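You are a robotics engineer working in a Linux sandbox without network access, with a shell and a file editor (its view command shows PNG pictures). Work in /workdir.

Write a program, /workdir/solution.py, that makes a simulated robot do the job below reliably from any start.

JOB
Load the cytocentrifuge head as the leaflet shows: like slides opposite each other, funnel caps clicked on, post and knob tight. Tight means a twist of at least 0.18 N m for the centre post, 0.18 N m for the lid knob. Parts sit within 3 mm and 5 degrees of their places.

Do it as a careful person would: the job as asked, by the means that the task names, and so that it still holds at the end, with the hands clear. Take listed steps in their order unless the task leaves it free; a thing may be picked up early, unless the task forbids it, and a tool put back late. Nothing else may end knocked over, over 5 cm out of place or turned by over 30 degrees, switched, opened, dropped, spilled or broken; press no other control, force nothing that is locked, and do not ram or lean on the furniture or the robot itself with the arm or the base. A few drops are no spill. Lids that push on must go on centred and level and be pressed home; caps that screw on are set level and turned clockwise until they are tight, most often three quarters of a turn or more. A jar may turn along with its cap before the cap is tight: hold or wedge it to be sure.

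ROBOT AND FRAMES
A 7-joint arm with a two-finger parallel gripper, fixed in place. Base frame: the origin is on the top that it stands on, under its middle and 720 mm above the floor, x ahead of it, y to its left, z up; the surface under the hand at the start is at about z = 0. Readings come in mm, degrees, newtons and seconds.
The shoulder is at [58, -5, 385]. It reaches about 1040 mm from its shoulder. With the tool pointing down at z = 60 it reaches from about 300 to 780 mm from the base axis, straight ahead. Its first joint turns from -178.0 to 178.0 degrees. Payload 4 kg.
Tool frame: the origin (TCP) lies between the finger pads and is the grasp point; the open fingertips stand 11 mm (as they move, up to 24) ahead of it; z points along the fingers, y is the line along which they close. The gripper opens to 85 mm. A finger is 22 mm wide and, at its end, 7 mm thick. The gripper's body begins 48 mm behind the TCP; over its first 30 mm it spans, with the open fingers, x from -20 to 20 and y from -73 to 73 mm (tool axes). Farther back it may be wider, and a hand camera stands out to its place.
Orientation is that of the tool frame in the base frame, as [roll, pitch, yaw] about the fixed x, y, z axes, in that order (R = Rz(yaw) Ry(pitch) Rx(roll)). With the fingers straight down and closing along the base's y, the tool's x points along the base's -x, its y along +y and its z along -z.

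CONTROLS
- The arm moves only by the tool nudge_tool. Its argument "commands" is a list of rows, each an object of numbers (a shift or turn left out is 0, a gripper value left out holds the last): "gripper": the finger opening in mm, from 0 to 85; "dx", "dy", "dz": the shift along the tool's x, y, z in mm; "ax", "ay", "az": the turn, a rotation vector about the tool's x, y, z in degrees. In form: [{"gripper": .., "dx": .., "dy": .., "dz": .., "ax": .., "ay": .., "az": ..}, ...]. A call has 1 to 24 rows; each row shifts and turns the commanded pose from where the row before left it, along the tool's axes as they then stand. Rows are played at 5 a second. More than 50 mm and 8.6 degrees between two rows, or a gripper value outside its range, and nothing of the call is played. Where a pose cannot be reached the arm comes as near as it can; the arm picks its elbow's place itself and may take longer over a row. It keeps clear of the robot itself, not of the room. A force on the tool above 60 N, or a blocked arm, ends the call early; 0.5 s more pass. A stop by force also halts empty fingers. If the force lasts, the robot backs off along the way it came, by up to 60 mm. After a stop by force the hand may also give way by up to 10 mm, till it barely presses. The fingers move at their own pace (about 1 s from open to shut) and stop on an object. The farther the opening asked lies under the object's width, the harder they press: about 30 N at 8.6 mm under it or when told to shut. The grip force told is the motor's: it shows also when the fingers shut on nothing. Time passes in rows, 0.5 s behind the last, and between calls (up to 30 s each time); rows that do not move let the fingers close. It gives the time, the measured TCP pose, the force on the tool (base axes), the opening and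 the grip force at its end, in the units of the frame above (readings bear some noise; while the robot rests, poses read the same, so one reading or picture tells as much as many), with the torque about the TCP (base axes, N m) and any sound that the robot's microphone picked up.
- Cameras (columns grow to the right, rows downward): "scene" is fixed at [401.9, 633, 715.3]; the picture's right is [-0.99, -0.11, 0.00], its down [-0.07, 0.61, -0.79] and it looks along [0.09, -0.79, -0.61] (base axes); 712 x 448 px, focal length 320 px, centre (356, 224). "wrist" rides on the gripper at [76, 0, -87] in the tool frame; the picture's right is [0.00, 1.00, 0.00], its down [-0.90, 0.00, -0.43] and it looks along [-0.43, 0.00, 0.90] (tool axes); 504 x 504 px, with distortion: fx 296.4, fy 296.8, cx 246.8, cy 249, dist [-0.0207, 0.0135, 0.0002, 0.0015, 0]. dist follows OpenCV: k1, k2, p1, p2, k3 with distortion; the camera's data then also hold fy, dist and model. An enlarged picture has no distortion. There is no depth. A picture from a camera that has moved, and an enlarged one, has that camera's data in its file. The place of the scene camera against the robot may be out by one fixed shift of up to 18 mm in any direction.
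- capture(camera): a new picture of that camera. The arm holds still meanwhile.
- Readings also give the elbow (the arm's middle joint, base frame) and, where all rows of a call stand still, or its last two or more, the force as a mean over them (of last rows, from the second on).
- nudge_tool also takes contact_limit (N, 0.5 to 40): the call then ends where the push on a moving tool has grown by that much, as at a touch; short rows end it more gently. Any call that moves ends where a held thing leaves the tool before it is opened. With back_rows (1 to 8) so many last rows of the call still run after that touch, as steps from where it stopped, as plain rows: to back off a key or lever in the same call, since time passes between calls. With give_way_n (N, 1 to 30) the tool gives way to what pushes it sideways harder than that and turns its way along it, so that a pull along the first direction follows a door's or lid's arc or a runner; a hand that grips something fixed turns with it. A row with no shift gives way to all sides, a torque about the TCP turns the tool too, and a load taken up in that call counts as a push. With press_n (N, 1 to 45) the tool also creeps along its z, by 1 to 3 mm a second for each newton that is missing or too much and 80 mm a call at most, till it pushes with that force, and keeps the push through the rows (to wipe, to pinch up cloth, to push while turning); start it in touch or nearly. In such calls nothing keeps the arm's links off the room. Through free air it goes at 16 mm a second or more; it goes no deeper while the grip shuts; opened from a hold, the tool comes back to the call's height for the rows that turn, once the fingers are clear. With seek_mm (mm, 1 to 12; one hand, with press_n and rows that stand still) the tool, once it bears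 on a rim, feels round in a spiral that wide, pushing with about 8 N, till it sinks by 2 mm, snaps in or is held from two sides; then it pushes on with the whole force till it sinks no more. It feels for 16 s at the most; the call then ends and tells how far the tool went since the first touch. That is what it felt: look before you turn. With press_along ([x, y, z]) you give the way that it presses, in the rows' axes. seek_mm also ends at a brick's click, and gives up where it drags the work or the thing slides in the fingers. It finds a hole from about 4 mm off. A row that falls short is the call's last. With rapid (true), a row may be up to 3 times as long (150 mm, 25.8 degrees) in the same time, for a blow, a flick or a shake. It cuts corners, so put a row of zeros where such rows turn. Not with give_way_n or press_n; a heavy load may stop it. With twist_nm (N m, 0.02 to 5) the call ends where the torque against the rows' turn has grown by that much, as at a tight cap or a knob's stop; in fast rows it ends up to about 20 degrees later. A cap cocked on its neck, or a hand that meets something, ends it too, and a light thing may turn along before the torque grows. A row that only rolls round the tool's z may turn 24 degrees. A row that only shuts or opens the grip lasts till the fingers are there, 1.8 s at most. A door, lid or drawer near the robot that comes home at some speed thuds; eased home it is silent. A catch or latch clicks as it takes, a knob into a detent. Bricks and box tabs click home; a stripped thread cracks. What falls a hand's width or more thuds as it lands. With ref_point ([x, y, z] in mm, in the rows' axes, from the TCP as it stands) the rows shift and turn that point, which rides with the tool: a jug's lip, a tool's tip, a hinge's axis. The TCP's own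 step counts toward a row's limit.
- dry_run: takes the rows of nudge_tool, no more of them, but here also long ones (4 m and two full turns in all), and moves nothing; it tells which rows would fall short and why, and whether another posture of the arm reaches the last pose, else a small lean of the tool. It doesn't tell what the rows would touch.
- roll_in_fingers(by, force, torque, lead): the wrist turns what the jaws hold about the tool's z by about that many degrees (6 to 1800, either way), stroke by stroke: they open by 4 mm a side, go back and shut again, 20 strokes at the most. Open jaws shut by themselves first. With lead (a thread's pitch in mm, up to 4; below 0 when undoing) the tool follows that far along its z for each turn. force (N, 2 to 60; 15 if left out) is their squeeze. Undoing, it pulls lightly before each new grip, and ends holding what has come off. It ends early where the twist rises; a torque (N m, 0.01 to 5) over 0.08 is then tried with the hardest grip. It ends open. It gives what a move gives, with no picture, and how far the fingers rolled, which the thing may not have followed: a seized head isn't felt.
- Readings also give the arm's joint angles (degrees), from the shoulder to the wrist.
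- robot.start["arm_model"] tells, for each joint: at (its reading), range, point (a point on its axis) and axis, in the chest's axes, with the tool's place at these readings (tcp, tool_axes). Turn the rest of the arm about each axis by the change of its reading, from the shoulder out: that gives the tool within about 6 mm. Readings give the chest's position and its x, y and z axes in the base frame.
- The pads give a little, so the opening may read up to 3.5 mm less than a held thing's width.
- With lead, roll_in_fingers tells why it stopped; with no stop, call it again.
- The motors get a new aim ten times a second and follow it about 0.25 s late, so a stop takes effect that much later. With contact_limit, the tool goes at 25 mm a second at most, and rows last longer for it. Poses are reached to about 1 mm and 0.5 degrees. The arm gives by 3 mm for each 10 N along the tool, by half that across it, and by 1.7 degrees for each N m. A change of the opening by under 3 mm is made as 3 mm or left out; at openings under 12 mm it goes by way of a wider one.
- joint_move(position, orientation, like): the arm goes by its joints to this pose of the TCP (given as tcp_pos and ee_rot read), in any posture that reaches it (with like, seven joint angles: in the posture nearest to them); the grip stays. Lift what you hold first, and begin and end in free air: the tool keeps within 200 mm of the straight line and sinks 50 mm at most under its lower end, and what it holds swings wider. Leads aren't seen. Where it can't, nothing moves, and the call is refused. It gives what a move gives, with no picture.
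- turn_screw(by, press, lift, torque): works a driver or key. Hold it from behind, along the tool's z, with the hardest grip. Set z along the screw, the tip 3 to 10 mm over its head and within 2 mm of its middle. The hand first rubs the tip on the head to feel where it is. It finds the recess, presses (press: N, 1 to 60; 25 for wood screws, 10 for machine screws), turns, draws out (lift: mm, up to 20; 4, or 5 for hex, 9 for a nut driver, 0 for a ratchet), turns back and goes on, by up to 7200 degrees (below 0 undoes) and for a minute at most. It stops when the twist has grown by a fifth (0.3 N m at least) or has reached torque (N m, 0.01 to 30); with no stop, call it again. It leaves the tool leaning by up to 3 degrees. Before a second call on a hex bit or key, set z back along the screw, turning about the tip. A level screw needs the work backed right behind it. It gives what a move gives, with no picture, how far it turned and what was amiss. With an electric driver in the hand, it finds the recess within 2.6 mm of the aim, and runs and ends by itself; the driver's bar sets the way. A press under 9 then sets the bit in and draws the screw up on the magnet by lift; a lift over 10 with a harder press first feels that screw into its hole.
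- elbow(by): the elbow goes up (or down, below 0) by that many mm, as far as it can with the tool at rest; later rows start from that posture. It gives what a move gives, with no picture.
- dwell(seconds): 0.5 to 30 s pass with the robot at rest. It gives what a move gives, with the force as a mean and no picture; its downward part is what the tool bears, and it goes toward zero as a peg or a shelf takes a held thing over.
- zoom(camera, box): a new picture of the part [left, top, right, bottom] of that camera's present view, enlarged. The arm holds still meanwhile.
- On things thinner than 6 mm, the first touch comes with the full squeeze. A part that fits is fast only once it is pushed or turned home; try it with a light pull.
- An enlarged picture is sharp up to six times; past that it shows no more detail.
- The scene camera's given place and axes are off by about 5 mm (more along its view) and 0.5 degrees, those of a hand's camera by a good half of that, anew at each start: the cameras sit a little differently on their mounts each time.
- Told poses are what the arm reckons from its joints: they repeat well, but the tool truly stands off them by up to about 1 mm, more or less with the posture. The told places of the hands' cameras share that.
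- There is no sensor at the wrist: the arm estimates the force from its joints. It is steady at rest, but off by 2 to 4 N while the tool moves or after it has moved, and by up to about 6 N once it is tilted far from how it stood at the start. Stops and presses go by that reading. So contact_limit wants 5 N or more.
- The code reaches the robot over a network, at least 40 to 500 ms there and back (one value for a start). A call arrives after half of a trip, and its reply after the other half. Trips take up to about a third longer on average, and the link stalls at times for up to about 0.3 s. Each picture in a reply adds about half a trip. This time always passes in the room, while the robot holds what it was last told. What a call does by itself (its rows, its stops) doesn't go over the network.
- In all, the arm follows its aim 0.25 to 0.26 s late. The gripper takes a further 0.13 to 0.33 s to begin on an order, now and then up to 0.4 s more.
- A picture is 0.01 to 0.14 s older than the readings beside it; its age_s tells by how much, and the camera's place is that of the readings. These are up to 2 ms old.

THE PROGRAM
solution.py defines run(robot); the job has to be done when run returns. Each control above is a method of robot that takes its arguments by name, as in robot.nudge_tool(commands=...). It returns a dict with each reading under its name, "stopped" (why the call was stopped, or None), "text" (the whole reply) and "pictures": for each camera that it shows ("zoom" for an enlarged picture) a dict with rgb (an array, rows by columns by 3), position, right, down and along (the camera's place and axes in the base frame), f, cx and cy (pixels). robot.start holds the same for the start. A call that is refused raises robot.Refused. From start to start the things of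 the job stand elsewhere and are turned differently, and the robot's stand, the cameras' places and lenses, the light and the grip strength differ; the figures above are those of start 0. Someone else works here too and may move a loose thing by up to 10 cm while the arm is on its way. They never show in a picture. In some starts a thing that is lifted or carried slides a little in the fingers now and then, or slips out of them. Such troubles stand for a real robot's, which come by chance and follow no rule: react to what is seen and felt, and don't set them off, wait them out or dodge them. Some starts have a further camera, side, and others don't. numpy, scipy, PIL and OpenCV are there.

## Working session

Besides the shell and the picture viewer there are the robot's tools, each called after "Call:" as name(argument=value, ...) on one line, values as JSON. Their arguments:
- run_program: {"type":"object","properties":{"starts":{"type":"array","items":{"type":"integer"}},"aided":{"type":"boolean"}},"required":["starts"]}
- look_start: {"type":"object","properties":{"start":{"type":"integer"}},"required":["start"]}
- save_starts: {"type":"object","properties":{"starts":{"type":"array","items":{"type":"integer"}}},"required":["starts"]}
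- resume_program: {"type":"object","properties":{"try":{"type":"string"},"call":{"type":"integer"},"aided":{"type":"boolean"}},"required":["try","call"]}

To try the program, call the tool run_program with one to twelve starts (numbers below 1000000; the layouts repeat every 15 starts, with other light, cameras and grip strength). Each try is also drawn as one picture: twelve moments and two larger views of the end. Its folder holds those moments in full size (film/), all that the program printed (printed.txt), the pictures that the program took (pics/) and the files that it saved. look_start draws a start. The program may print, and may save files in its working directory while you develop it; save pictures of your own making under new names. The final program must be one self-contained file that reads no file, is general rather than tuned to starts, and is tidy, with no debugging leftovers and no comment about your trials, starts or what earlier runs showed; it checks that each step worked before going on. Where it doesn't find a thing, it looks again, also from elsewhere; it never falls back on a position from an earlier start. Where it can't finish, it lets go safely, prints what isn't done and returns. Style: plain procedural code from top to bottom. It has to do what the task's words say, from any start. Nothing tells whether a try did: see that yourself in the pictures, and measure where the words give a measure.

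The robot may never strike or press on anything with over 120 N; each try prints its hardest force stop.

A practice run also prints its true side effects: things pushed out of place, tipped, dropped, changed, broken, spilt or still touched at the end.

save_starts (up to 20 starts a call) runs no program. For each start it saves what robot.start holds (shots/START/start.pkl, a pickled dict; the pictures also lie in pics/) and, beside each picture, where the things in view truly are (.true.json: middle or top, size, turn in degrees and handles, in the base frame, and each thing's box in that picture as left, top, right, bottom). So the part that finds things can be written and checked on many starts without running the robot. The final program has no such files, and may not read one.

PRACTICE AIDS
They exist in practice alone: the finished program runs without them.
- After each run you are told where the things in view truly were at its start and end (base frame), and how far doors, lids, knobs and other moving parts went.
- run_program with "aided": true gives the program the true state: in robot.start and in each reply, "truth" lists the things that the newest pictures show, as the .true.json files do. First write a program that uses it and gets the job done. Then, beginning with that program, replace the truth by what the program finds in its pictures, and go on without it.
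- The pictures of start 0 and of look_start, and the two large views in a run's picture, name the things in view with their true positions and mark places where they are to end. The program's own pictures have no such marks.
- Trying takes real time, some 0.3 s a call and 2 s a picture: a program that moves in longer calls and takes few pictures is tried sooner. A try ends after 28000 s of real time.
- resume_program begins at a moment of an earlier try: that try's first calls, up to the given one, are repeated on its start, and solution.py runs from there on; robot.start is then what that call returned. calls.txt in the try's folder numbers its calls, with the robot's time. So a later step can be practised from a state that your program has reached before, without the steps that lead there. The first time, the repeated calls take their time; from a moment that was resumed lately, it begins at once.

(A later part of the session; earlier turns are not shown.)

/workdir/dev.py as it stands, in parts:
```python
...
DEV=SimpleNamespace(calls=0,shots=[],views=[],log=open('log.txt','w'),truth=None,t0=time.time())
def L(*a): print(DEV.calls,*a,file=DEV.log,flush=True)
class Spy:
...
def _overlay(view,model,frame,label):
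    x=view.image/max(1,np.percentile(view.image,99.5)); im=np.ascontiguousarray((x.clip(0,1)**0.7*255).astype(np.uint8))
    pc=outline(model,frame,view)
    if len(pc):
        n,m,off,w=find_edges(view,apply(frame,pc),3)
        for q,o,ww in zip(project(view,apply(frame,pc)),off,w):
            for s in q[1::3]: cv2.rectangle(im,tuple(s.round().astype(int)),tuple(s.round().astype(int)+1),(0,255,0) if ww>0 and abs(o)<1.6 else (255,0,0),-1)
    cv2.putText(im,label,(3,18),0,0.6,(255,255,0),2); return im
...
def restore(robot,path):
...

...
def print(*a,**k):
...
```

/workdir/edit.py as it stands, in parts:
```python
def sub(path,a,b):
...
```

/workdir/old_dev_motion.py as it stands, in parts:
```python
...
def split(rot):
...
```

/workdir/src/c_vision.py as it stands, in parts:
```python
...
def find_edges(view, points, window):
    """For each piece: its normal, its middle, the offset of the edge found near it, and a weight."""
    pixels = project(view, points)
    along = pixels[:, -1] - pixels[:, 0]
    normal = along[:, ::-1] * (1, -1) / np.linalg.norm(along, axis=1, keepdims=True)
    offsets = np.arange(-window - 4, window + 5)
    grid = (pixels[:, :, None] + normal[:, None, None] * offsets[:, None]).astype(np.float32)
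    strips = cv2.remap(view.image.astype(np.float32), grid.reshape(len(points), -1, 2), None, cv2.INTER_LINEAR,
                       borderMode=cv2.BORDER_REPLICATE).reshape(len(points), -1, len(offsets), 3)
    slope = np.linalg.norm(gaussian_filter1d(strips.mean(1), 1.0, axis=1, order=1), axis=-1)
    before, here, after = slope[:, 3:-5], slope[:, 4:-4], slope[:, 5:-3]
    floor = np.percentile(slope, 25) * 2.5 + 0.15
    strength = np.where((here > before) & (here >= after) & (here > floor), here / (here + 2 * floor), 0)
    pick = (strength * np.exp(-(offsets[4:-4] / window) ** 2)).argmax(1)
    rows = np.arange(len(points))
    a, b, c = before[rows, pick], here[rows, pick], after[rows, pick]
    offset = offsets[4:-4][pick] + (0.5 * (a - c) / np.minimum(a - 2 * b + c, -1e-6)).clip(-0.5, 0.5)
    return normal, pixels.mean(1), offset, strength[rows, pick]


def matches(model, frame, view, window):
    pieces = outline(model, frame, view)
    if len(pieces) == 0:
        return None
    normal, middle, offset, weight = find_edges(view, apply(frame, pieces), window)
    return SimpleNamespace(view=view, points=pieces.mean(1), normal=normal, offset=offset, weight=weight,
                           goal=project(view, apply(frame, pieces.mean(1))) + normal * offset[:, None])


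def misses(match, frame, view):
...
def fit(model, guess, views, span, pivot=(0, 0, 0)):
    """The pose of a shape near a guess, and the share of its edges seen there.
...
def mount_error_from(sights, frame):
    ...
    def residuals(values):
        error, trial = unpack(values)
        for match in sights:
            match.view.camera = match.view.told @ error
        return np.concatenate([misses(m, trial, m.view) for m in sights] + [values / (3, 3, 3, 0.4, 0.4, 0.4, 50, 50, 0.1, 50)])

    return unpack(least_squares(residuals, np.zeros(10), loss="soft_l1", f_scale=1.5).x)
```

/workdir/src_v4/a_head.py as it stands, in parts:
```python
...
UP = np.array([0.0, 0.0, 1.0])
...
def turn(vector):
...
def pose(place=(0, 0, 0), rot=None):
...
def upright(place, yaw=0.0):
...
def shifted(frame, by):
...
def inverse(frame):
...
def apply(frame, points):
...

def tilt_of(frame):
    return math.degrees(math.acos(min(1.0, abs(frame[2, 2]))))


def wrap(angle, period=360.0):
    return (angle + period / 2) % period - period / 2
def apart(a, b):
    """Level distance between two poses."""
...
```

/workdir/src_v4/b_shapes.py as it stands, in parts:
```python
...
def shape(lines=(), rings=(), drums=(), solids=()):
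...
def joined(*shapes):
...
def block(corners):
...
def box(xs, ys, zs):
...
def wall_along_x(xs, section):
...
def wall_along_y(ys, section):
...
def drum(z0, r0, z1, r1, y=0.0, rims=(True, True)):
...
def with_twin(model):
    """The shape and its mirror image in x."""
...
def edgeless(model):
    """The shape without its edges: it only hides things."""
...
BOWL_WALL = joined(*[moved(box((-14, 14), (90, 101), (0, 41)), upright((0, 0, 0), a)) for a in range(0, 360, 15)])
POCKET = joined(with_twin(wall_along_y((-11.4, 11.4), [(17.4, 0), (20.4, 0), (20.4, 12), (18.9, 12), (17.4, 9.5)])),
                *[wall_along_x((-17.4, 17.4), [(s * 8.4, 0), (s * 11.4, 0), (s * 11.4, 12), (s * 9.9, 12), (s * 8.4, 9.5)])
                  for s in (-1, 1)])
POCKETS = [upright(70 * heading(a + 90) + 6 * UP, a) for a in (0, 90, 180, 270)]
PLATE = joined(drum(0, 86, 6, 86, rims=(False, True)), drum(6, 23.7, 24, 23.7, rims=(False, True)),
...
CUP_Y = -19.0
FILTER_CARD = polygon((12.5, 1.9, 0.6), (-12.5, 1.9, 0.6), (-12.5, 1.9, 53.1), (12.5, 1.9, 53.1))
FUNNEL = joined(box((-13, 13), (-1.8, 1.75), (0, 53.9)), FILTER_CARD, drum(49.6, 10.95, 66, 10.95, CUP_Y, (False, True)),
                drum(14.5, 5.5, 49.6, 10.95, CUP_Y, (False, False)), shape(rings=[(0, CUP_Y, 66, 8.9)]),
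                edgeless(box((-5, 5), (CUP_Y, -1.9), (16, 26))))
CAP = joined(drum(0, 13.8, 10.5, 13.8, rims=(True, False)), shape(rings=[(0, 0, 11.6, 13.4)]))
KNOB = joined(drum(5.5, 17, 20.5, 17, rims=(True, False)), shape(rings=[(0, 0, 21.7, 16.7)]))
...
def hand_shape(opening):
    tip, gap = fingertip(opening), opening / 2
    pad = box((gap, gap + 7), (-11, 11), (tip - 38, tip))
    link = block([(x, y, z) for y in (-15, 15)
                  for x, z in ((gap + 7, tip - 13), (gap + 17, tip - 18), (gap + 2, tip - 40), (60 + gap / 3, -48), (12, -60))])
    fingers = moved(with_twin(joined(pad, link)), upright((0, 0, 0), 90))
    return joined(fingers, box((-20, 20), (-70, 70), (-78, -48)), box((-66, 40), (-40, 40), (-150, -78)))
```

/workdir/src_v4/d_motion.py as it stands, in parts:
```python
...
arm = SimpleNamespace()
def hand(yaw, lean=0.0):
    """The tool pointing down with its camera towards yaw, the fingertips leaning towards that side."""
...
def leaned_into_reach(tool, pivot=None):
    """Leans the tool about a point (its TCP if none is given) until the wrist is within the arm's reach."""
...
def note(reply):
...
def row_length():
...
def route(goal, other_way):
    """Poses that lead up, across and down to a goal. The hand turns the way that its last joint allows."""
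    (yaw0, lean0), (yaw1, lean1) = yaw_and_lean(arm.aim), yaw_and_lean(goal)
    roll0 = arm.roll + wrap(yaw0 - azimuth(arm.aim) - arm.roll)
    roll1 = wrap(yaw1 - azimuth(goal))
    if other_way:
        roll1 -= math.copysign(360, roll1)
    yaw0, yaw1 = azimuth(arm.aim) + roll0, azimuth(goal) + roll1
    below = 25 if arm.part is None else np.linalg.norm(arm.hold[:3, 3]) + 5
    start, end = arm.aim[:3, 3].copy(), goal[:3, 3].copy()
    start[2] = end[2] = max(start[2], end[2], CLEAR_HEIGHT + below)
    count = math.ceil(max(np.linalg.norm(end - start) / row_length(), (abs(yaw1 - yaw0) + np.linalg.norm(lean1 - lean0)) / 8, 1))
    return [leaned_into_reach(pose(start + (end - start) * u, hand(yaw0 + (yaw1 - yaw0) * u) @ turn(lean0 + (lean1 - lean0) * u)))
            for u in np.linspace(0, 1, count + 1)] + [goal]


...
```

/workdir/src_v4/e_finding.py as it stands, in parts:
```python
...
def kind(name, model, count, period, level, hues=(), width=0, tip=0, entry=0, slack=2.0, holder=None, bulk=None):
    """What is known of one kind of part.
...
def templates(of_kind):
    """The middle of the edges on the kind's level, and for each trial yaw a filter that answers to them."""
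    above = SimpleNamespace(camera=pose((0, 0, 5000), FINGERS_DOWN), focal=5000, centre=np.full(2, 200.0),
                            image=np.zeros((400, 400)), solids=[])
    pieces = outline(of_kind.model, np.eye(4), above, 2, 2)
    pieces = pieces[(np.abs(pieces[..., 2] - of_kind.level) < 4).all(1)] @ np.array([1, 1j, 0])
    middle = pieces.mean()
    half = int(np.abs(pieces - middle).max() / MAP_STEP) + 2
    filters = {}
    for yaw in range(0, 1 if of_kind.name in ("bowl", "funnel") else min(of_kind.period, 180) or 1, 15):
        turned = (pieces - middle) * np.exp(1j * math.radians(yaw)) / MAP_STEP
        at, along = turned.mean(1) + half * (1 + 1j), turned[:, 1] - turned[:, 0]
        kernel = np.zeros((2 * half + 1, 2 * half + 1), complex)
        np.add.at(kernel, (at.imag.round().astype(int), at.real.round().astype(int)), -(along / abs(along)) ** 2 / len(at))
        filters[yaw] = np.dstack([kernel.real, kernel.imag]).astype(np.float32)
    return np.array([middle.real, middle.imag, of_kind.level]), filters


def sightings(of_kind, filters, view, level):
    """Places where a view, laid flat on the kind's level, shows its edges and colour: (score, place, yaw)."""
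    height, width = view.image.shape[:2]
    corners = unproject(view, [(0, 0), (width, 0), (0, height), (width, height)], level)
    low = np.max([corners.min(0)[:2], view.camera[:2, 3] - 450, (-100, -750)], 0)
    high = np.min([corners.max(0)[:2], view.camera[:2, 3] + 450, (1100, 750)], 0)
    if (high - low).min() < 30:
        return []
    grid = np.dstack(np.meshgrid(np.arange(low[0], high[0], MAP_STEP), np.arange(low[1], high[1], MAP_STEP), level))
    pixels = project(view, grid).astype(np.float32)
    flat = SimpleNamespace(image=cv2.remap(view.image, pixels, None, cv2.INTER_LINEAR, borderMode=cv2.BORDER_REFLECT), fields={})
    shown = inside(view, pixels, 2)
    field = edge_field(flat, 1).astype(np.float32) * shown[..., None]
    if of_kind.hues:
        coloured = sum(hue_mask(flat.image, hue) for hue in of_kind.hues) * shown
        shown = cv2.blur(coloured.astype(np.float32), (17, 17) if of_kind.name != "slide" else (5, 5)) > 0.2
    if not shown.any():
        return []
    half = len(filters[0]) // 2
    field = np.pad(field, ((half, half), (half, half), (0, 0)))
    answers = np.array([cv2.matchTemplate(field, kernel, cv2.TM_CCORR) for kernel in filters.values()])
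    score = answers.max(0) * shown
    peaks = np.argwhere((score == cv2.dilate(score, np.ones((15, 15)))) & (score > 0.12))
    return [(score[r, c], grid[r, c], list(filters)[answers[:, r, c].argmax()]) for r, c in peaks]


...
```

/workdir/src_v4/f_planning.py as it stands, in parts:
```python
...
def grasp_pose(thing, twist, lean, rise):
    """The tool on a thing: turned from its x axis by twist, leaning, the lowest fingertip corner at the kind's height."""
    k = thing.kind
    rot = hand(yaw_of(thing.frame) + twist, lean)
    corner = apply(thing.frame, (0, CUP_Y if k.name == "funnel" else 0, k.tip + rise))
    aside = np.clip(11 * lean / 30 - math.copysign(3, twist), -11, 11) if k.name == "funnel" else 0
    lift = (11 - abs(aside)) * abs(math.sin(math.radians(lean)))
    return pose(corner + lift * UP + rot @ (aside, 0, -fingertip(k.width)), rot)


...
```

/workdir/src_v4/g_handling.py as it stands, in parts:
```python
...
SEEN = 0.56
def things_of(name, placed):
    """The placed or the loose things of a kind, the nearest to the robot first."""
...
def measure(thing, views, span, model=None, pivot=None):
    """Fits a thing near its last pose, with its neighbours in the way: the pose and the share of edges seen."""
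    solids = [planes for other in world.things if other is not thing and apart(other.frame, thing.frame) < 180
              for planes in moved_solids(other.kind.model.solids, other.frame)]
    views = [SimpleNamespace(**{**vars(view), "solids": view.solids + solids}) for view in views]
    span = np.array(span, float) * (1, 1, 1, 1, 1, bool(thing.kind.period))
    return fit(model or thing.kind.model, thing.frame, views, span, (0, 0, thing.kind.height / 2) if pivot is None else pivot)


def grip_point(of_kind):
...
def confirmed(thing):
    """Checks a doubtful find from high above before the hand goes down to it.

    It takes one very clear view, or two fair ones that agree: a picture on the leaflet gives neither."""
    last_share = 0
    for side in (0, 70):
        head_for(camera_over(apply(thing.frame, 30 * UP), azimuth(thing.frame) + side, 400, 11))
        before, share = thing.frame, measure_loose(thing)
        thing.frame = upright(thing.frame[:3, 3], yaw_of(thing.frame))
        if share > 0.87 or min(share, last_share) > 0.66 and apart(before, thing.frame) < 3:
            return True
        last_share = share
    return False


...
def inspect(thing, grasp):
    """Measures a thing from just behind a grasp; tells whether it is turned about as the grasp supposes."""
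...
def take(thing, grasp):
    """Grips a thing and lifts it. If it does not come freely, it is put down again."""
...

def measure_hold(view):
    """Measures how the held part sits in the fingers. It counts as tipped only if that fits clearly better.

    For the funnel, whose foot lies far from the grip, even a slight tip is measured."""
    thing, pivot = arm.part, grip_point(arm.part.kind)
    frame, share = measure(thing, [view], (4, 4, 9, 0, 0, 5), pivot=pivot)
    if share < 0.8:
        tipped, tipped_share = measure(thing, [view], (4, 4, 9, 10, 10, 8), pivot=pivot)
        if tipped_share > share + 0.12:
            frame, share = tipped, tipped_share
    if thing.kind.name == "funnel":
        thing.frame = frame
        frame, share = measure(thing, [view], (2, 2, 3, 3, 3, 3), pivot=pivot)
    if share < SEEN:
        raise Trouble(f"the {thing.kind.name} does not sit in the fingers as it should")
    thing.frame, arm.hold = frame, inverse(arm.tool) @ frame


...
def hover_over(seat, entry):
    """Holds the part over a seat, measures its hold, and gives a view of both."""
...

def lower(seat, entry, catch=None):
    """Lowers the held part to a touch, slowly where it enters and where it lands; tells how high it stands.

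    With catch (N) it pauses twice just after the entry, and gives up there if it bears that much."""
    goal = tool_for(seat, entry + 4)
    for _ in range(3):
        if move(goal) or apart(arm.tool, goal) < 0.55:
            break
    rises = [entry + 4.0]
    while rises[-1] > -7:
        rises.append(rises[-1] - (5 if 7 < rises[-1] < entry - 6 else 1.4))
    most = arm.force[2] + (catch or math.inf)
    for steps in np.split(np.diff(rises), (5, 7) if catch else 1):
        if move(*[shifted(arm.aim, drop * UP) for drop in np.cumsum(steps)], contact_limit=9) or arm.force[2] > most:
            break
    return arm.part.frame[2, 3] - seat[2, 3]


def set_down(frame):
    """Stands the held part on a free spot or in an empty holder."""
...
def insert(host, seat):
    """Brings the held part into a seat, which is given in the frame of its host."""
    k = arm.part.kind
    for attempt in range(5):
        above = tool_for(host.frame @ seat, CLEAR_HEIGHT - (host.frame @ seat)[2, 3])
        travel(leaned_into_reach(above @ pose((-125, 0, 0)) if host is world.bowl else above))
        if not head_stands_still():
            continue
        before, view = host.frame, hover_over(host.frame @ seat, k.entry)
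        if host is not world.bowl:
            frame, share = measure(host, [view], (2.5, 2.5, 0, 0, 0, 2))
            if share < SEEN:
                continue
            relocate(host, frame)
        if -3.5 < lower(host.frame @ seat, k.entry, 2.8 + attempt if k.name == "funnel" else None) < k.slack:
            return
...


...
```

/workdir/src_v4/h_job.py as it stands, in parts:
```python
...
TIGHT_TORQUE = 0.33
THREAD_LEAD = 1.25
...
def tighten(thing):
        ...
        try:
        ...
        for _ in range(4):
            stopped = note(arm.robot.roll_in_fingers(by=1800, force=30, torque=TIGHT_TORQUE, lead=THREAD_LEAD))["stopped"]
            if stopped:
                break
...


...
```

```bash
cd /workdir && python3 - <<'E'
from edit import sub
G='src/g_handling.py'
sub('src/b_shapes.py','''CAP = joined(''','''FUNNEL_HOLDER = joined(with_twin(box((14.2, 16.6), (-5.1, 5.1), (0, 12.85))), drum(0, 4.75, 13.3, 4.75, CUP_Y),
                       *[box((-14.2, 14.2), (s * 2.75, s * 5.1), (0, 12.85)) for s in (-1, 1)])
CAP = joined(''')
sub(G,'''        if share > 0.87 or min(share, last_share) > 0.66 and apart(before, thing.frame) < 3:
            return True
''','''        agreed = min(share, last_share) > SEEN and apart(before, thing.frame) < 3
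        if share > 0.87 or agreed and (share + last_share) / 2 > 0.66:
            return True
''')
sub(G,'''def measure_hold(view):
''','''def at_gripped_depth(frame, gripped, pivot, view):
    """Shifts a pose of the held part along the line of sight, which one view measures poorly.

    A part slides downward in the fingers, not across them: that way it stays where it was gripped."""
    sight = apply(frame, pivot) - view.camera[:3, 3]
    sight /= np.linalg.norm(sight)
    across = np.cross(arm.tool[:3, 1], UP)
    off, slope = (apply(frame, pivot) - apply(gripped, pivot)) @ across, sight @ across
    return shifted(frame, -np.clip(off * slope / (slope ** 2 + 0.07), -3.5, 3.5) * sight)


def measure_hold(view):
''')
sub(G,'''    thing, pivot = arm.part, grip_point(arm.part.kind)
''','''    thing, gripped, pivot = arm.part, arm.part.frame, grip_point(arm.part.kind)
''')
sub(G,'''    thing.frame, arm.hold = frame, inverse(arm.tool) @ frame
''','''    thing.frame = at_gripped_depth(frame, gripped, pivot, view)
    arm.hold = inverse(arm.tool) @ thing.frame
''')
sub(G,'''def lower(seat, entry, catch=None):
    """Lowers the held part to a touch, slowly where it enters and where it lands; tells how high it stands.

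    With catch (N) it pauses twice just after the entry, and gives up there if it bears that much."""
''','''def lower(seat, entry, attempt):
    """Lowers the held part to a touch, slowly where it enters and where it lands; tells how high it stands.

    A funnel, which turns easily in the fingers, pauses twice just after the entry and gives up there
    if it bears a few newtons."""
    wary = arm.part.kind.name == "funnel"
''')
sub(G,'''    most = arm.force[2] + (catch or math.inf)
    for steps in np.split(np.diff(rises), (5, 7) if catch else 1):
''','''    most = arm.force[2] + 2.8 + attempt
    for steps in np.split(np.diff(rises), (5, 7) if wary else 1):
''')
sub(G,'''    for _ in range(3):
        hover_over(frame, entry)
        if lower(frame, entry) < 3:
''','''    for attempt in range(5):
        view = hover_over(frame, entry)
        if thing.kind.name == "funnel":
            place = SimpleNamespace(kind=thing.kind, frame=frame)
            holder, share = measure(place, [view], (2.5, 2.5, 0, 0, 0, 2), FUNNEL_HOLDER, (0, 0, 0))
            frame = holder if share > 0.7 else frame
        if lower(frame, entry, attempt) < 3:
''')
sub(G,'''k.entry, 2.8 + attempt if k.name == "funnel" else None) < k.slack''','''k.entry, attempt) < k.slack''')
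E
cat > exp5.py <<'E'

# ======== experiment
def setup(robot):
    restore(robot,'/workdir/runs/025_start33/state_slides.pkl'); arm.heard=''; DEV.calls=297
    note(robot.start); arm.aim,arm.aim_known=arm.tool,False
    F=things_of('funnel',False); C=things_of('clip',True)
    for f,p in zip(F[:3],((629.4,63.9),(631.6,-34.2),(530.3,61.4))):
        c=min(C,key=lambda c:apart(c.frame,pose((*p,0)))); f.home=f.frame; f.frame=c.frame@pose((0,-2,6)); f.placed=True
    F[0].home=upright((772.4,-27.6,4),137.9); F[1].home=upright((824.8,-75.4,4),137.9); F[2].home=upright((876.3,-122.9,4),137.8)
    return F
def true_funnel(near):
    tr=DEV.truth; tr=tr['things'] if isinstance(tr,dict) else tr
    ts=[t for t in tr or [] if t['name']=='sample funnel' and np.hypot(t['centre'][0]-near[0,3],t['centre'][1]-near[1,3])<30]
    return {k:v for k,v in ts[0].items() if k in('centre','tilt')} if ts else None
_mh=measure_hold
def measure_hold(view):
    _mh(view); L('   TRUE',true_funnel(arm.part.frame),apply(arm.part.frame,(0,-14.1,33)))
def run(robot):
  robot=Spy(robot)
  try:
    F=setup(robot); t=F[3]; far=t.frame
    for g,to in (((22.5,-34,3),F[0].home),((22.5,-34,3),far),((22.5,-34,3),F[1].home),((67.5,-34,0),F[2].home),((67.5,-34,0),F[0].home),((22.5,-36,3),far),((22.5,-34,3),F[0].home)):
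        inspect(t,g); take(t,g); set_down(to)
  except Exception: traceback.print_exc(file=sys.stdout)
E
./build.sh dev.py exp5.py
```

```text
1549 solution.py
```

Call:
resume_program(try="025_start33", call=297, aided=true)

```text
start 33: the program ran to its end; ended at 1035 s after 111 calls; force stops 0; side effects: none; picture: runs/027_start33/film.png
truly, at the start (base frame, mm): rotor bowl middle [581.0, 14.0, 26.0], turned 136.0 degrees; carrier plate middle [353.0, 131.0, 16.0], turned 131.0 degrees; slide clip middle [535.0, 212.0, 33.0], turned 131.0 degrees; cell slide middle [488.0, 171.0, 42.0], turned 131.0 degrees; sample funnel middle [937.0, -159.0, 37.0], turned 137.0 degrees; slide clip middle [489.0, 264.0, 33.0], turned 131.0 degrees; cell slide middle [396.0, 276.0, 42.0], turned 131.0 degrees; sample funnel middle [886.0, -112.0, 37.0], turned 137.0 degrees; slide clip middle [442.0, 317.0, 33.0], turned 131.0 degrees; cell slide middle [442.0, 223.0, 42.0], turned 131.0 degrees; sample funnel middle [834.0, -65.0, 37.0], turned 137.0 degrees; slide clip middle [396.0, 369.0, 33.0], turned 131.0 degrees; cell slide middle [349.0, 328.0, 42.0], turned 131.0 degrees; sample funnel middle [783.0, -17.0, 37.0], turned 137.0 degrees; rotor lid middle [765.0, -251.0, 52.0], turned 137.0 degrees; funnel cap middle [718.0, -73.0, 10.0], turned 137.0 degrees
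truly, at the end (base frame, mm): rotor bowl middle [581.0, 14.0, 26.0], turned 136.0 degrees; carrier plate middle [581.0, 14.0, 24.0], turned 136.0 degrees; slide clip middle [531.0, 62.0, 47.0], turned 46.0 degrees; cell slide middle [531.0, -39.0, 62.0], turned 137.0 degrees; sample funnel middle [783.0, -17.0, 37.0], turned 138.0 degrees; slide clip middle [532.0, -36.0, 47.0], turned 137.0 degrees; cell slide middle [528.0, 65.0, 62.0], turned 46.0 degrees; sample funnel middle [542.0, 51.0, 57.0], turned 46.0 degrees; slide clip middle [632.0, -35.0, 47.0], turned -134.0 degrees; cell slide middle [633.0, 67.0, 62.0], turned -44.0 degrees; sample funnel middle [619.0, 53.0, 57.0], turned -44.0 degrees; slide clip middle [630.0, 64.0, 47.0], turned -44.0 degrees; cell slide middle [635.0, -37.0, 62.0], turned -134.0 degrees; sample funnel middle [621.0, -24.0, 57.0], turned -134.0 degrees; rotor lid middle [765.0, -251.0, 52.0], turned 137.0 degrees; funnel cap middle [718.0, -73.0, 10.0], turned 137.0 degrees
```

```bash
cd /workdir && cat runs/027_start33/printed.txt; grep -E "TAKE|LOWERED|TRUE|set_down|measure_hold|contact_limit': 9" runs/027_start33/log.txt | cut -c1-150
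```

```text
299 TAKE funnel (22.5, -34, 3)
305   FIT 3 measure_hold funnel 0.97 d [-1.6 -0.4 -0.8] [ 0.   0.  -0.1] at [773.6 -28.9  57.1] y137.7 tilt0.1
305   FIT 4 measure_hold funnel 0.97 d [-0.6  0.1  0. ] [ 0.2  0.7 -0.2] at [774.  -29.4  57.1] y137.5 tilt0.7
305    TRUE {'centre': [781.0, -18.0, 91.0], 'tilt': 0} [781.9 -18.1  90.7]
305   FIT 5 set_down funnel 1.00 d [-1.3 -0.2  0. ] [ 0.   0.  -0.4] at [773.5 -28.3   4. ] y137.5 tilt0.0
308 nudge_tool 7 {'contact_limit': 9} t811/52 [782.  -13.   96.5] F [ 0.2 -1.6  1.4] Tz 0.06 op 20.5 38.6 J [  9  60   9  81  33  10 122] 
309 nudge_tool 4 {'contact_limit': 9} t812/55 [781.8 -12.7  93.2] F [ 0.3 -0.2  2.3] Tz 0.05 op 20.5 39.1 J [  9  60   9  81  33  10 122] 
310 nudge_tool 13 {'contact_limit': 9} t816/66 [783.2 -13.1  85. ] F [-0.6 -1.3  1.3] Tz 0.09 op 20.5 38.5 J [ 10  61  10  81  33   9 121] stopped in 
310   LOWERED funnel [-1.1 -0.8 -0.3] [ 0.1  0.2 -0.1]
314 TAKE funnel (22.5, -34, 3)
320   FIT 9 measure_hold funnel 0.82 d [-1.1 -0.4 -0.8] [-0. -0. -0.] at [ 929.5 -171.    57.2] y137.7 tilt0.1
320   FIT 10 measure_hold funnel 0.98 d [-1.3  0.2 -0.2] [ 0.8  0.6 -0.3] at [ 930.4 -172.1   57.1] y137.4 tilt1.0
320    TRUE {'centre': [938.0, -160.0, 91.0], 'tilt': 1} [ 938.1 -160.4   90.7]
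320   FIT 11 set_down funnel 0.88 d [-0.8  0.1  0. ] [ 0.   0.  -0.2] at [ 928.3 -170.5    4. ] y137.5 tilt0.0
323 nudge_tool 7 {'contact_limit': 9} t841/116 [ 936.9 -155.8   96. ] F [ 1.2 -0.3  0.2] Tz -0.03 op 20.5 38.9 J [-11  84 -15  22  27  43 159] 
324 nudge_tool 4 {'contact_limit': 9} t843/119 [ 936.8 -155.7   93.7] F [0.5 0.2 1.7] Tz -0.02 op 20.5 38.6 J [-11  84 -15  22  27  42 159] 
324   LOWERED funnel [0.  0.1 8.2] [ 0.1 -0.2 -0.3]
327   FIT 12 measure_hold funnel 0.95 d [-1.  -0.5  0.2] [ 0. -0.  0.] at [ 929.6 -170.1   57.2] y137.4 tilt0.3
327   FIT 13 measure_hold funnel 0.96 d [ 0.   0.1 -0.4] [ 0.3 -0.9 -0. ] at [ 929.5 -170.2   56.8] y137.4 tilt0.6
327    TRUE {'centre': [937.0, -159.0, 91.0], 'tilt': 1} [ 937.6 -159.3   90.5]
327   FIT 14 set_down funnel 0.90 d [ 0.1 -0.1  0. ] [0. 0. 0.] at [ 928.3 -170.3    4. ] y137.5 tilt0.0
329 nudge_tool 7 {'contact_limit': 9} t853/140 [ 935.8 -155.1   96.3] F [ 0.7 -0.5 -0.3] Tz -0.02 op 20.5 39.1 J [-11  82 -14  26  27  40 157] 
330 nudge_tool 4 {'contact_limit': 9} t854/143 [ 935.9 -155.3   93.2] F [ 0.5 -0.8  0.6] Tz 0.13 op 20.5 39.3 J [-11  83 -14  26  27  39 157] 
331 nudge_tool 13 {'contact_limit': 9} t858/153 [ 937.1 -154.7   84.3] F [-0.7 -1.   7.6] Tz 0.14 op 20.5 38.8 J [-10  84 -14  25  28  39 156] 
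331   LOWERED funnel [-0.9 -0.5 -0.5] [ 0.3  0.4 -0.1]
335 TAKE funnel (22.5, -34, 3)
341   FIT 18 measure_hold funnel 0.96 d [-2.  -0.7 -0.7] [ 0.  -0.  -0.3] at [827.2 -76.6  57.3] y137.5 tilt0.3
341   FIT 19 measure_hold funnel 0.98 d [-0.9  0.1 -0. ] [ 0.2  0.8 -0.3] at [827.9 -77.2  57.3] y137.3 tilt1.1
341    TRUE {'centre': [835.0, -65.0, 91.0], 'tilt': 0} [835.1 -65.5  91.1]
341   FIT 20 set_down funnel 0.96 d [-0.6 -0.   0. ] [ 0.   0.  -0.4] at [825.3 -75.8   4. ] y137.5 tilt0.0
343 nudge_tool 7 {'contact_limit': 9} t882/199 [833.9 -60.5  96. ] F [-0.1  0.8  0.9] Tz 0.05 op 20.5 38.9 J [ -2  65  -2  67  36  20 130] 
344 nudge_tool 4 {'contact_limit': 9} t884/202 [834.  -60.5  93.1] F [-0.6  0.   2. ] Tz 0.07 op 20.5 38.8 J [ -2  65  -2  67  36  20 130] 
345 nudge_tool 13 {'contact_limit': 9} t887/211 [835.5 -59.9  85.2] F [-1.  -1.8  2.3] Tz 0.17 op 20.5 38.8 J [ -1  66  -1  67  37  19 129] stopped in
345   LOWERED funnel [-0.6 -1.5  0.2] [ 0.1  0.  -0.4]
351 TAKE funnel (67.5, -34, 0)
357   FIT 24 measure_hold funnel 0.97 d [-0.5 -0.9 -0.7] [ 0.  -0.   0.2] at [ 876.9 -122.4   57. ] y137.9 tilt0.0
357   FIT 25 measure_hold funnel 0.97 d [ 0.1  0.1 -0. ] [ 0.3 -0.2 -0. ] at [ 876.8 -122.5   56.9] y137.9 tilt0.3
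357    TRUE {'centre': [886.0, -112.0, 90.0], 'tilt': 0} [ 885.4 -112.4   90.3]
357   FIT 26 set_down funnel 0.98 d [-0.2 -0.1  0. ] [ 0.   0.  -0.3] at [ 876.5 -122.9    4. ] y137.5 tilt0.0
360 nudge_tool 7 {'contact_limit': 9} t925/276 [ 885.3 -110.7   93.7] F [ 0.2 -1.1  2.6] Tz 0.14 op 20.5 39.0 J [ -13   76    9   40  -43   44 -116] 
361 nudge_tool 4 {'contact_limit': 9} t926/279 [ 885.4 -110.7   91.7] F [-0.7 -0.5  2.7] Tz 0.05 op 20.5 38.5 J [ -13   76    9   39  -43   44 -116] 
362 nudge_tool 13 {'contact_limit': 9} t930/289 [ 886.1 -110.8   82.7] F [-3.1 -1.2 10.1] Tz 0.17 op 20.5 38.4 J [ -13   77    8   40  -44   43 -115] 
362   LOWERED funnel [-0.6 -0.6 -0.4] [-0.   0.2 -0.1]
366 TAKE funnel (67.5, -34, 0)
372   FIT 30 measure_hold funnel 0.87 d [-0.  -1.  -0.3] [-0.  -0.   0.3] at [772.7 -27.5  57.1] y138.2 tilt0.4
372   FIT 31 measure_hold funnel 0.99 d [-0.5 -0.1 -0.3] [ 0.5  0.7 -0.1] at [773.2 -27.8  56.8] y138.1 tilt1.2
372    TRUE {'centre': [782.0, -17.0, 90.0], 'tilt': 1} [781.4 -17.2  90.1]
372   FIT 32 set_down funnel 0.98 d [-1.1 -0.2  0. ] [ 0.   0.  -0.4] at [773.4 -28.2   4. ] y137.5 tilt0.0
374 nudge_tool 7 {'contact_limit': 9} t955/344 [782.6 -16.4  93.4] F [ 0.8 -1.4  2.1] Tz 0.21 op 20.5 38.4 J [-12  61  -5  78 -52  20 -99] 
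375 nudge_tool 4 {'contact_limit': 9} t956/348 [782.7 -16.7  90. ] F [ 1.6 -0.8  1.4] Tz 0.26 op 20.5 38.5 J [-12  62  -5  78 -52  19 -98] 
376 nudge_tool 13 {'contact_limit': 9} t959/354 [783.2 -16.6  81.9] F [1.  0.4 0. ] Tz -0.06 op 20.5 39.0 J [-12  63  -6  78 -52  19 -98] stopped in r
376   LOWERED funnel [-0.3  0.1 -0.3] [0.2 0.  0.1]
382 TAKE funnel (22.5, -36, 3)
388   FIT 36 measure_hold funnel 0.94 d [-1.7 -0.8 -1.2] [ 0.   0.  -0.2] at [ 929.  -170.6   56.6] y137.2 tilt0.0
388   FIT 37 measure_hold funnel 0.94 d [-0.9 -0.1 -0.1] [-0.1  0.7 -0.2] at [ 929.7 -171.1   56.5] y137.0 tilt0.7
388    TRUE {'centre': [937.0, -159.0, 91.0], 'tilt': 0} [ 937.1 -159.8   90.3]
388   FIT 38 set_down funnel 0.88 d [-0.7 -0.   0. ] [ 0.   0.  -0.2] at [ 928.3 -170.3    4. ] y137.5 tilt0.0
390 nudge_tool 7 {'contact_limit': 9} t996/428 [ 936.7 -154.6   95.4] F [ 1.  -0.9  1.2] Tz 0.10 op 20.5 38.9 J [-12  83 -24  26  41  40 153] 
391 nudge_tool 4 {'contact_limit': 9} t998/432 [ 937.  -154.7   92.9] F [0.3 0.3 1.6] Tz 0.07 op 20.5 38.6 J [-12  83 -24  26  41  40 153] 
392 nudge_tool 13 {'contact_limit': 9} t1001/442 [ 937.4 -154.7   84.1] F [-1.2 -0.5  8.1] Tz 0.06 op 20.5 38.6 J [-12  84 -24  26  41  39 152] 
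392   LOWERED funnel [-0.4 -0.4 -0.9] [ 0.3  0.2 -0.1]
396 TAKE funnel (22.5, -34, 3)
402   FIT 42 measure_hold funnel 0.82 d [-2.1 -1.3 -1.3] [-0.   0.   0.2] at [774.6 -28.2  56.8] y138.2 tilt0.2
402   FIT 43 measure_hold funnel 0.99 d [-4.2 -1.2  0.7] [-1.6  4.8 -0.4] at [778.5 -30.   57.5] y137.8 tilt5.2
402    TRUE {'centre': [783.0, -18.0, 92.0], 'tilt': 5} [783.7 -17.9  91.5]
402   FIT 44 set_down funnel 0.92 d [-1.3 -0.4  0. ] [ 0.   0.  -0.4] at [773.6 -28.2   4. ] y137.5 tilt0.0
404 nudge_tool 7 {'contact_limit': 9} t1027/496 [784.9 -14.1  96.4] F [ 0.1 -0.5  1.3] Tz 0.01 op 20.5 38.6 J [ -3  61 -11  75  52  24 116] 
405 nudge_tool 4 {'contact_limit': 9} t1028/499 [785.1 -14.1  93.1] F [-0.2 -1.3  0.4] Tz 0.09 op 20.5 39.1 J [ -2  61 -11  75  52  24 115] 
406 nudge_tool 13 {'contact_limit': 9} t1032/511 [785.9 -13.5  84.8] F [ 0.8 -2.   0.9] Tz 0.16 op 20.5 38.8 J [ -2  62 -10  75  52  23 114] stopped i
406   LOWERED funnel [-0.5 -0.9 -0.5] [ 0.   0.4 -0. ]
```

```bash
cd /workdir && cat build.sh && ./build.sh && awk 'length>120{print FILENAME":"FNR": "length}' src/*.py; grep -n -B3 "^# -----" solution.py | grep -vE "^--$" | cut -c1-80; cat > lint.py <<'E'
import ast,collections,re
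s=open('solution.py').read(); t=ast.parse(s)
names=collections.Counter(n.id for n in ast.walk(t) if isinstance(n,ast.Name) and isinstance(n.ctx,ast.Load))
for n in t.body:
    ds=[n.name] if isinstance(n,(ast.FunctionDef,ast.ClassDef)) else [x.id for x in n.targets if isinstance(x,ast.Name)] if isinstance(n,ast.Assign) else [a.asname or a.name for a in n.names] if isinstance(n,(ast.Import,ast.ImportFrom)) else []
    for d in ds:
        if not names[d]: print('unused',d)
for f in ast.walk(t):
    if isinstance(f,ast.FunctionDef):
        loads={n.id for n in ast.walk(f) if isinstance(n,ast.Name) and isinstance(n.ctx,ast.Load)}
        for n in [a.arg for a in f.args.args]+[n.id for n in ast.walk(f) if isinstance(n,ast.Name) and isinstance(n.ctx,ast.Store)]:
            if n not in loads and n!='_': print('unused local',f.name,n)
E
python3 lint.py
```

```text
#!/bin/bash
# build.sh [dev files...] : concatenates the sources into solution.py
cd /workdir; cat src/[a-i]_*.py "$@" > solution.py; python3 -m py_compile solution.py && wc -l solution.py
1434 solution.py
src/b_shapes.py:86: 123
src/b_shapes.py:104: 121
src/b_shapes.py:126: 128
src/c_vision.py:204: 128
src/d_motion.py:125: 129
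src/d_motion.py:126: 130
src/e_finding.py:62: 123
src/e_finding.py:77: 129
src/f_planning.py:12: 122
src/g_handling.py:35: 126
src/h_job.py:91: 122
23-    """A step that could not be done."""
24-
25-
26:# ---------------------------------------------------------------- poses
82-    return float(np.linalg.norm(a[:2, 3] - b[:2, 3]))
83-
84-
85:# ---------------------------------------------------------------- edge model
212-    return joined(fingers, box((-20, 20), (-70, 70), (-78, -48)), box((-66, 
213-
214-
215:# ---------------------------------------------------------------- matching 
418-        return np.concatenate([misses(m, trial, m.view) for m in sights] + [
419-
420-    return unpack(least_squares(residuals, np.zeros(10), loss="soft_l1", f_s
421:# ---------------------------------------------------------------- moving th
565-        raise Trouble(f"the arm did not get to {goal[:3, 3].round()}: {stopp
566-
567-
568:# ---------------------------------------------------------------- the hand 
626-    return views
627-
628-
629:# ---------------------------------------------------------------- finding t
801-    return [thing for i, thing in enumerate(found) if not overlaps(thing.fra
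802-
803-
804:# ---------------------------------------------------------------- choosing 
909-    return None
910-
911-
912:# ---------------------------------------------------------------- keeping t
1061-    raise Trouble("the bowl's hub could not be measured")
1062-
1063-
1064:# ---------------------------------------------------------------- taking a
1248-    return False
1249-
1250-
1251:# ---------------------------------------------------------------- the step
unused tilt_of
unused run
unused local matches middle
```

```bash
cd /workdir && python3 - <<'E'
from edit import sub
sub('src/a_head.py','''def tilt_of(frame):
    return math.degrees(math.acos(min(1.0, abs(frame[2, 2]))))


''','')
sub('dev.py','def L(*a)','def tilt_of(frame): return math.degrees(math.acos(min(1.0, abs(frame[2, 2]))))\ndef L(*a)')
sub('dev.py','n,m,off,w=find_edges','n,off,w=find_edges')
C='src/c_vision.py'
sub(C,'its normal, its middle, the offset','its normal, the offset')
sub(C,'return normal, pixels.mean(1), offset,','return normal, offset,')
sub(C,'normal, middle, offset, weight =','normal, offset, weight =')
sub(C,'''        return np.concatenate([misses(m, trial, m.view) for m in sights] + [values / (3, 3, 3, 0.4, 0.4, 0.4, 50, 50, 0.1, 50)])
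''','''        return np.concatenate([misses(m, trial, m.view) for m in sights] + [values / likely])

    likely = (3, 3, 3, 0.4, 0.4, 0.4, 50, 50, 0.1, 50)''')
s=open('src/d_motion.py').read(); open('src/d_motion.py','w').write('\n\n'+s.lstrip('\n'))
B='src/b_shapes.py'
sub(B,'''POCKET = joined(with_twin(wall_along_y((-11.4, 11.4), [(17.4, 0), (20.4, 0), (20.4, 12), (18.9, 12), (17.4, 9.5)])),
                *[wall_along_x((-17.4, 17.4), [(s * 8.4, 0), (s * 11.4, 0), (s * 11.4, 12), (s * 9.9, 12), (s * 8.4, 9.5)])
                  for s in (-1, 1)])
''','''POCKET_WALL = np.array([(0, 0), (3, 0), (3, 12), (1.5, 12), (0, 9.5)])
POCKET = joined(with_twin(wall_along_y((-11.4, 11.4), POCKET_WALL + (17.4, 0))),
                *[wall_along_x((-17.4, 17.4), (POCKET_WALL + (8.4, 0)) * (s, 1)) for s in (-1, 1)])
''')
sub(B,'''FUNNEL = joined(box((-13, 13), (-1.8, 1.75), (0, 53.9)), FILTER_CARD, drum(49.6, 10.95, 66, 10.95, CUP_Y, (False, True)),
                drum(14.5, 5.5, 49.6, 10.95, CUP_Y, (False, False)), shape(rings=[(0, CUP_Y, 66, 8.9)]),
                edgeless(box((-5, 5), (CUP_Y, -1.9), (16, 26))))
''','''FUNNEL = joined(box((-13, 13), (-1.8, 1.75), (0, 53.9)), FILTER_CARD, edgeless(box((-5, 5), (CUP_Y, -1.9), (16, 26))),
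                drum(14.5, 5.5, 49.6, 10.95, CUP_Y, (False, False)), drum(49.6, 10.95, 66, 10.95, CUP_Y, (False, True)),
                shape(rings=[(0, CUP_Y, 66, 8.9)]))
''')
sub(B,'''    link = block([(x, y, z) for y in (-15, 15)
                  for x, z in ((gap + 7, tip - 13), (gap + 17, tip - 18), (gap + 2, tip - 40), (60 + gap / 3, -48), (12, -60))])
''','''    link = wall_along_y((-15, 15), [(gap + 7, tip - 13), (gap + 17, tip - 18), (gap + 2, tip - 40),
                                    (60 + gap / 3, -48), (12, -60)])
''')
sub('src/d_motion.py','''    count = math.ceil(max(np.linalg.norm(end - start) / row_length(), (abs(yaw1 - yaw0) + np.linalg.norm(lean1 - lean0)) / 8, 1))
    return [leaned_into_reach(pose(start + (end - start) * u, hand(yaw0 + (yaw1 - yaw0) * u) @ turn(lean0 + (lean1 - lean0) * u)))
            for u in np.linspace(0, 1, count + 1)] + [goal]
''','''    way, spin, tip = end - start, yaw1 - yaw0, lean1 - lean0
    count = math.ceil(max(np.linalg.norm(way) / row_length(), (abs(spin) + np.linalg.norm(tip)) / 8, 1))
    return [leaned_into_reach(pose(start + way * u, hand(yaw0 + spin * u) @ turn(lean0 + tip * u)))
            for u in np.linspace(0, 1, count + 1)] + [goal]
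''')
E_='src/e_finding.py'
sub(E_,'''        np.add.at(kernel, (at.imag.round().astype(int), at.real.round().astype(int)), -(along / abs(along)) ** 2 / len(at))
''','''        cells = at.imag.round().astype(int), at.real.round().astype(int)
        np.add.at(kernel, cells, -(along / abs(along)) ** 2 / len(at))
''')
sub(E_,'''    flat = SimpleNamespace(image=cv2.remap(view.image, pixels, None, cv2.INTER_LINEAR, borderMode=cv2.BORDER_REFLECT), fields={})
''','''    flat = SimpleNamespace(image=cv2.remap(view.image, pixels, None, cv2.INTER_LINEAR, borderMode=cv2.BORDER_REFLECT),
                           fields={})
''')
sub('src/f_planning.py','''    """The tool on a thing: turned from its x axis by twist, leaning, the lowest fingertip corner at the kind's height."""''','''    """The tool on a thing: turned from its x axis by twist, leaning, with the fingertips at the kind's height."""''')
sub('src/g_handling.py','''    return fit(model or thing.kind.model, thing.frame, views, span, (0, 0, thing.kind.height / 2) if pivot is None else pivot)
''','''    pivot = (0, 0, thing.kind.height / 2) if pivot is None else pivot
    return fit(model or thing.kind.model, thing.frame, views, span, pivot)
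''')
sub('src/h_job.py','''            stopped = note(arm.robot.roll_in_fingers(by=1800, force=30, torque=TIGHT_TORQUE, lead=THREAD_LEAD))["stopped"]
''','''            reply = note(arm.robot.roll_in_fingers(by=1800, force=30, torque=TIGHT_TORQUE, lead=THREAD_LEAD))
            stopped = reply["stopped"]
''')
E
./build.sh; awk 'length>120{print FILENAME":"FNR": "length}' src/*.py; python3 lint.py; tail -22 src/c_vision.py; cat > t31.py <<'E'
import subprocess,numpy as np
A={};B={}
exec(subprocess.check_output('cat src_v4/[a-h]_*.py',shell=True),A); exec(subprocess.check_output('cat src/[a-h]_*.py',shell=True),B)
for n in ('PLATE','FUNNEL','CLIP'):
    a,b=(np.unique(X['points_of'](X[n]).round(3),axis=0) for X in (A,B)); print(n,a.shape,b.shape,np.abs(a-b).max(),len(A[n].solids),len(B[n].solids))
a,b=(np.unique(X['points_of'](X['hand_shape'](30)).round(3),axis=0) for X in (A,B)); print(a.shape,b.shape,np.abs(a-b).max())
E
python3 t31.py
```

```text
1438 solution.py
unused run
def fit(model, guess, views, span, pivot=(0, 0, 0)):
    """The pose of a shape near a guess, and the share of its edges seen there.

    The span gives how far the guess may be off: along and about the shape's own x, y and z."""
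    span, pivot = np.array(span, float), np.array(pivot, float)
    starts = (search(model, guess, views, span, pivot), guess)
    return max((refine(model, guess, start, views, span, pivot) for start in starts), key=lambda result: result[1])


def mount_error_from(sights, frame):
    """How the camera truly sits, and the pose of one upright thing, from its matches in several views."""
    def unpack(values):
        return pose(values[:3], turn(values[3:6])), frame @ upright(values[6:9], values[9])

    def residuals(values):
        error, trial = unpack(values)
        for match in sights:
            match.view.camera = match.view.told @ error
        return np.concatenate([misses(m, trial, m.view) for m in sights] + [values / likely])

    likely = (3, 3, 3, 0.4, 0.4, 0.4, 50, 50, 0.1, 50)
    return unpack(least_squares(residuals, np.zeros(10), loss="soft_l1", f_scale=1.5).x)
PLATE (608, 3) (608, 3) 0.0 18 18
FUNNEL (270, 3) (270, 3) 0.0 4 4
CLIP (228, 3) (228, 3) 0.0 8 8
(520, 3) (520, 3) 0.0
```

```bash
cd /workdir && tail -3 /tmp/mem.txt; sort -k3 -n /tmp/mem.txt | tail -3; wc -l /tmp/mem.txt; df -h /workdir | tail -1; du -sh runs; ps aux | head -20
```

```text
13:39:35 Mem: 3984 501 3431 13 309 3482 0.02 0.19 0.24 1/131 10360
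13:40:35 Mem: 3984 389 3539 13 314 3594 0.01 0.15 0.22 1/128 10366
13:41:35 Mem: 3984 386 3593 13 258 3598 0.00 0.12 0.21 2/128 10427
13:39:35 Mem: 3984 501 3431 13 309 3482 0.02 0.19 0.24 1/131 10360
13:40:35 Mem: 3984 389 3539 13 314 3594 0.01 0.15 0.22 1/128 10366
13:41:35 Mem: 3984 386 3593 13 258 3598 0.00 0.12 0.21 2/128 10427
349 /tmp/mem.txt
/dev/vda        252G   11G   71G  13% /
8.8G	runs
USER       PID %CPU %MEM    VSZ   RSS TTY      STAT START   TIME COMMAND
root         1  0.5  0.3  66036 13748 ?        S<Ll Jan02   4:52 /process_api --firecracker-init --addr 0.0.0.0:2024 --max-ws-buffer-size 32768 --block-local-connections --log-vsock-port 5002 --control-vsock-port 5001 --listen-vsock-port 2024 --tcp-readiness-only --auth-required
root         2  0.0  0.0      0     0 ?        S    Jan02   0:00 [kthreadd]
root         3  0.0  0.0      0     0 ?        S    Jan02   0:00 [pool_workqueue_release]
root         4  0.0  0.0      0     0 ?        I<   Jan02   0:00 [kworker/R-rcu_gp]
root         5  0.0  0.0      0     0 ?        I<   Jan02   0:00 [kworker/R-sync_wq]
root         6  0.0  0.0      0     0 ?        I<   Jan02   0:00 [kworker/R-kvfree_rcu_reclaim]
root         7  0.0  0.0      0     0 ?        I<   Jan02   0:00 [kworker/R-slub_flushwq]
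root         8  0.0  0.0      0     0 ?        I<   Jan02   0:00 [kworker/R-netns]
root        10  0.0  0.0      0     0 ?        I<   Jan02   0:00 [kworker/0:0H-kblockd]
root        13  0.0  0.0      0     0 ?        I<   Jan02   0:00 [kworker/R-mm_percpu_wq]
root        14  0.0  0.0      0     0 ?        S    Jan02   0:00 [ksoftirqd/0]
root        15  0.0  0.0      0     0 ?        I    Jan02   0:05 [rcu_preempt]
root        16  0.0  0.0      0     0 ?        S    Jan02   0:00 [rcu_exp_par_gp_kthread_worker/0]
root        17  0.0  0.0      0     0 ?        S    Jan02   0:00 [rcu_exp_gp_kthread_worker]
root        18  0.0  0.0      0     0 ?        S    Jan02   0:00 [migration/0]
root        19  0.0  0.0      0     0 ?        I<   Jan02   0:00 [kworker/R-vmap_drain]
root        20  0.0  0.0      0     0 ?        I<   Jan02   0:00 [kworker/R-vmap_drain_helpers]
root        21  0.0  0.0      0     0 ?        S    Jan02   0:00 [cpuhp/0]
root        22  0.0  0.0      0     0 ?        S    Jan02   0:00 [cpuhp/1]
```

```bash
cd /workdir && sort -k4 -n /tmp/mem.txt | tail -3; ./build.sh dev.py
```

```text
11:47:32 Mem: 3984 2676 933 13 624 1308 6.00 2.86 1.33 8/169 8767
09:42:28 Mem: 3984 2711 1066 13 443 1273 4.76 1.89 0.87 10/169 6380
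11:48:32 Mem: 3984 2711 856 13 666 1273 7.01 3.65 1.70 10/169 8773
1530 solution.py
```

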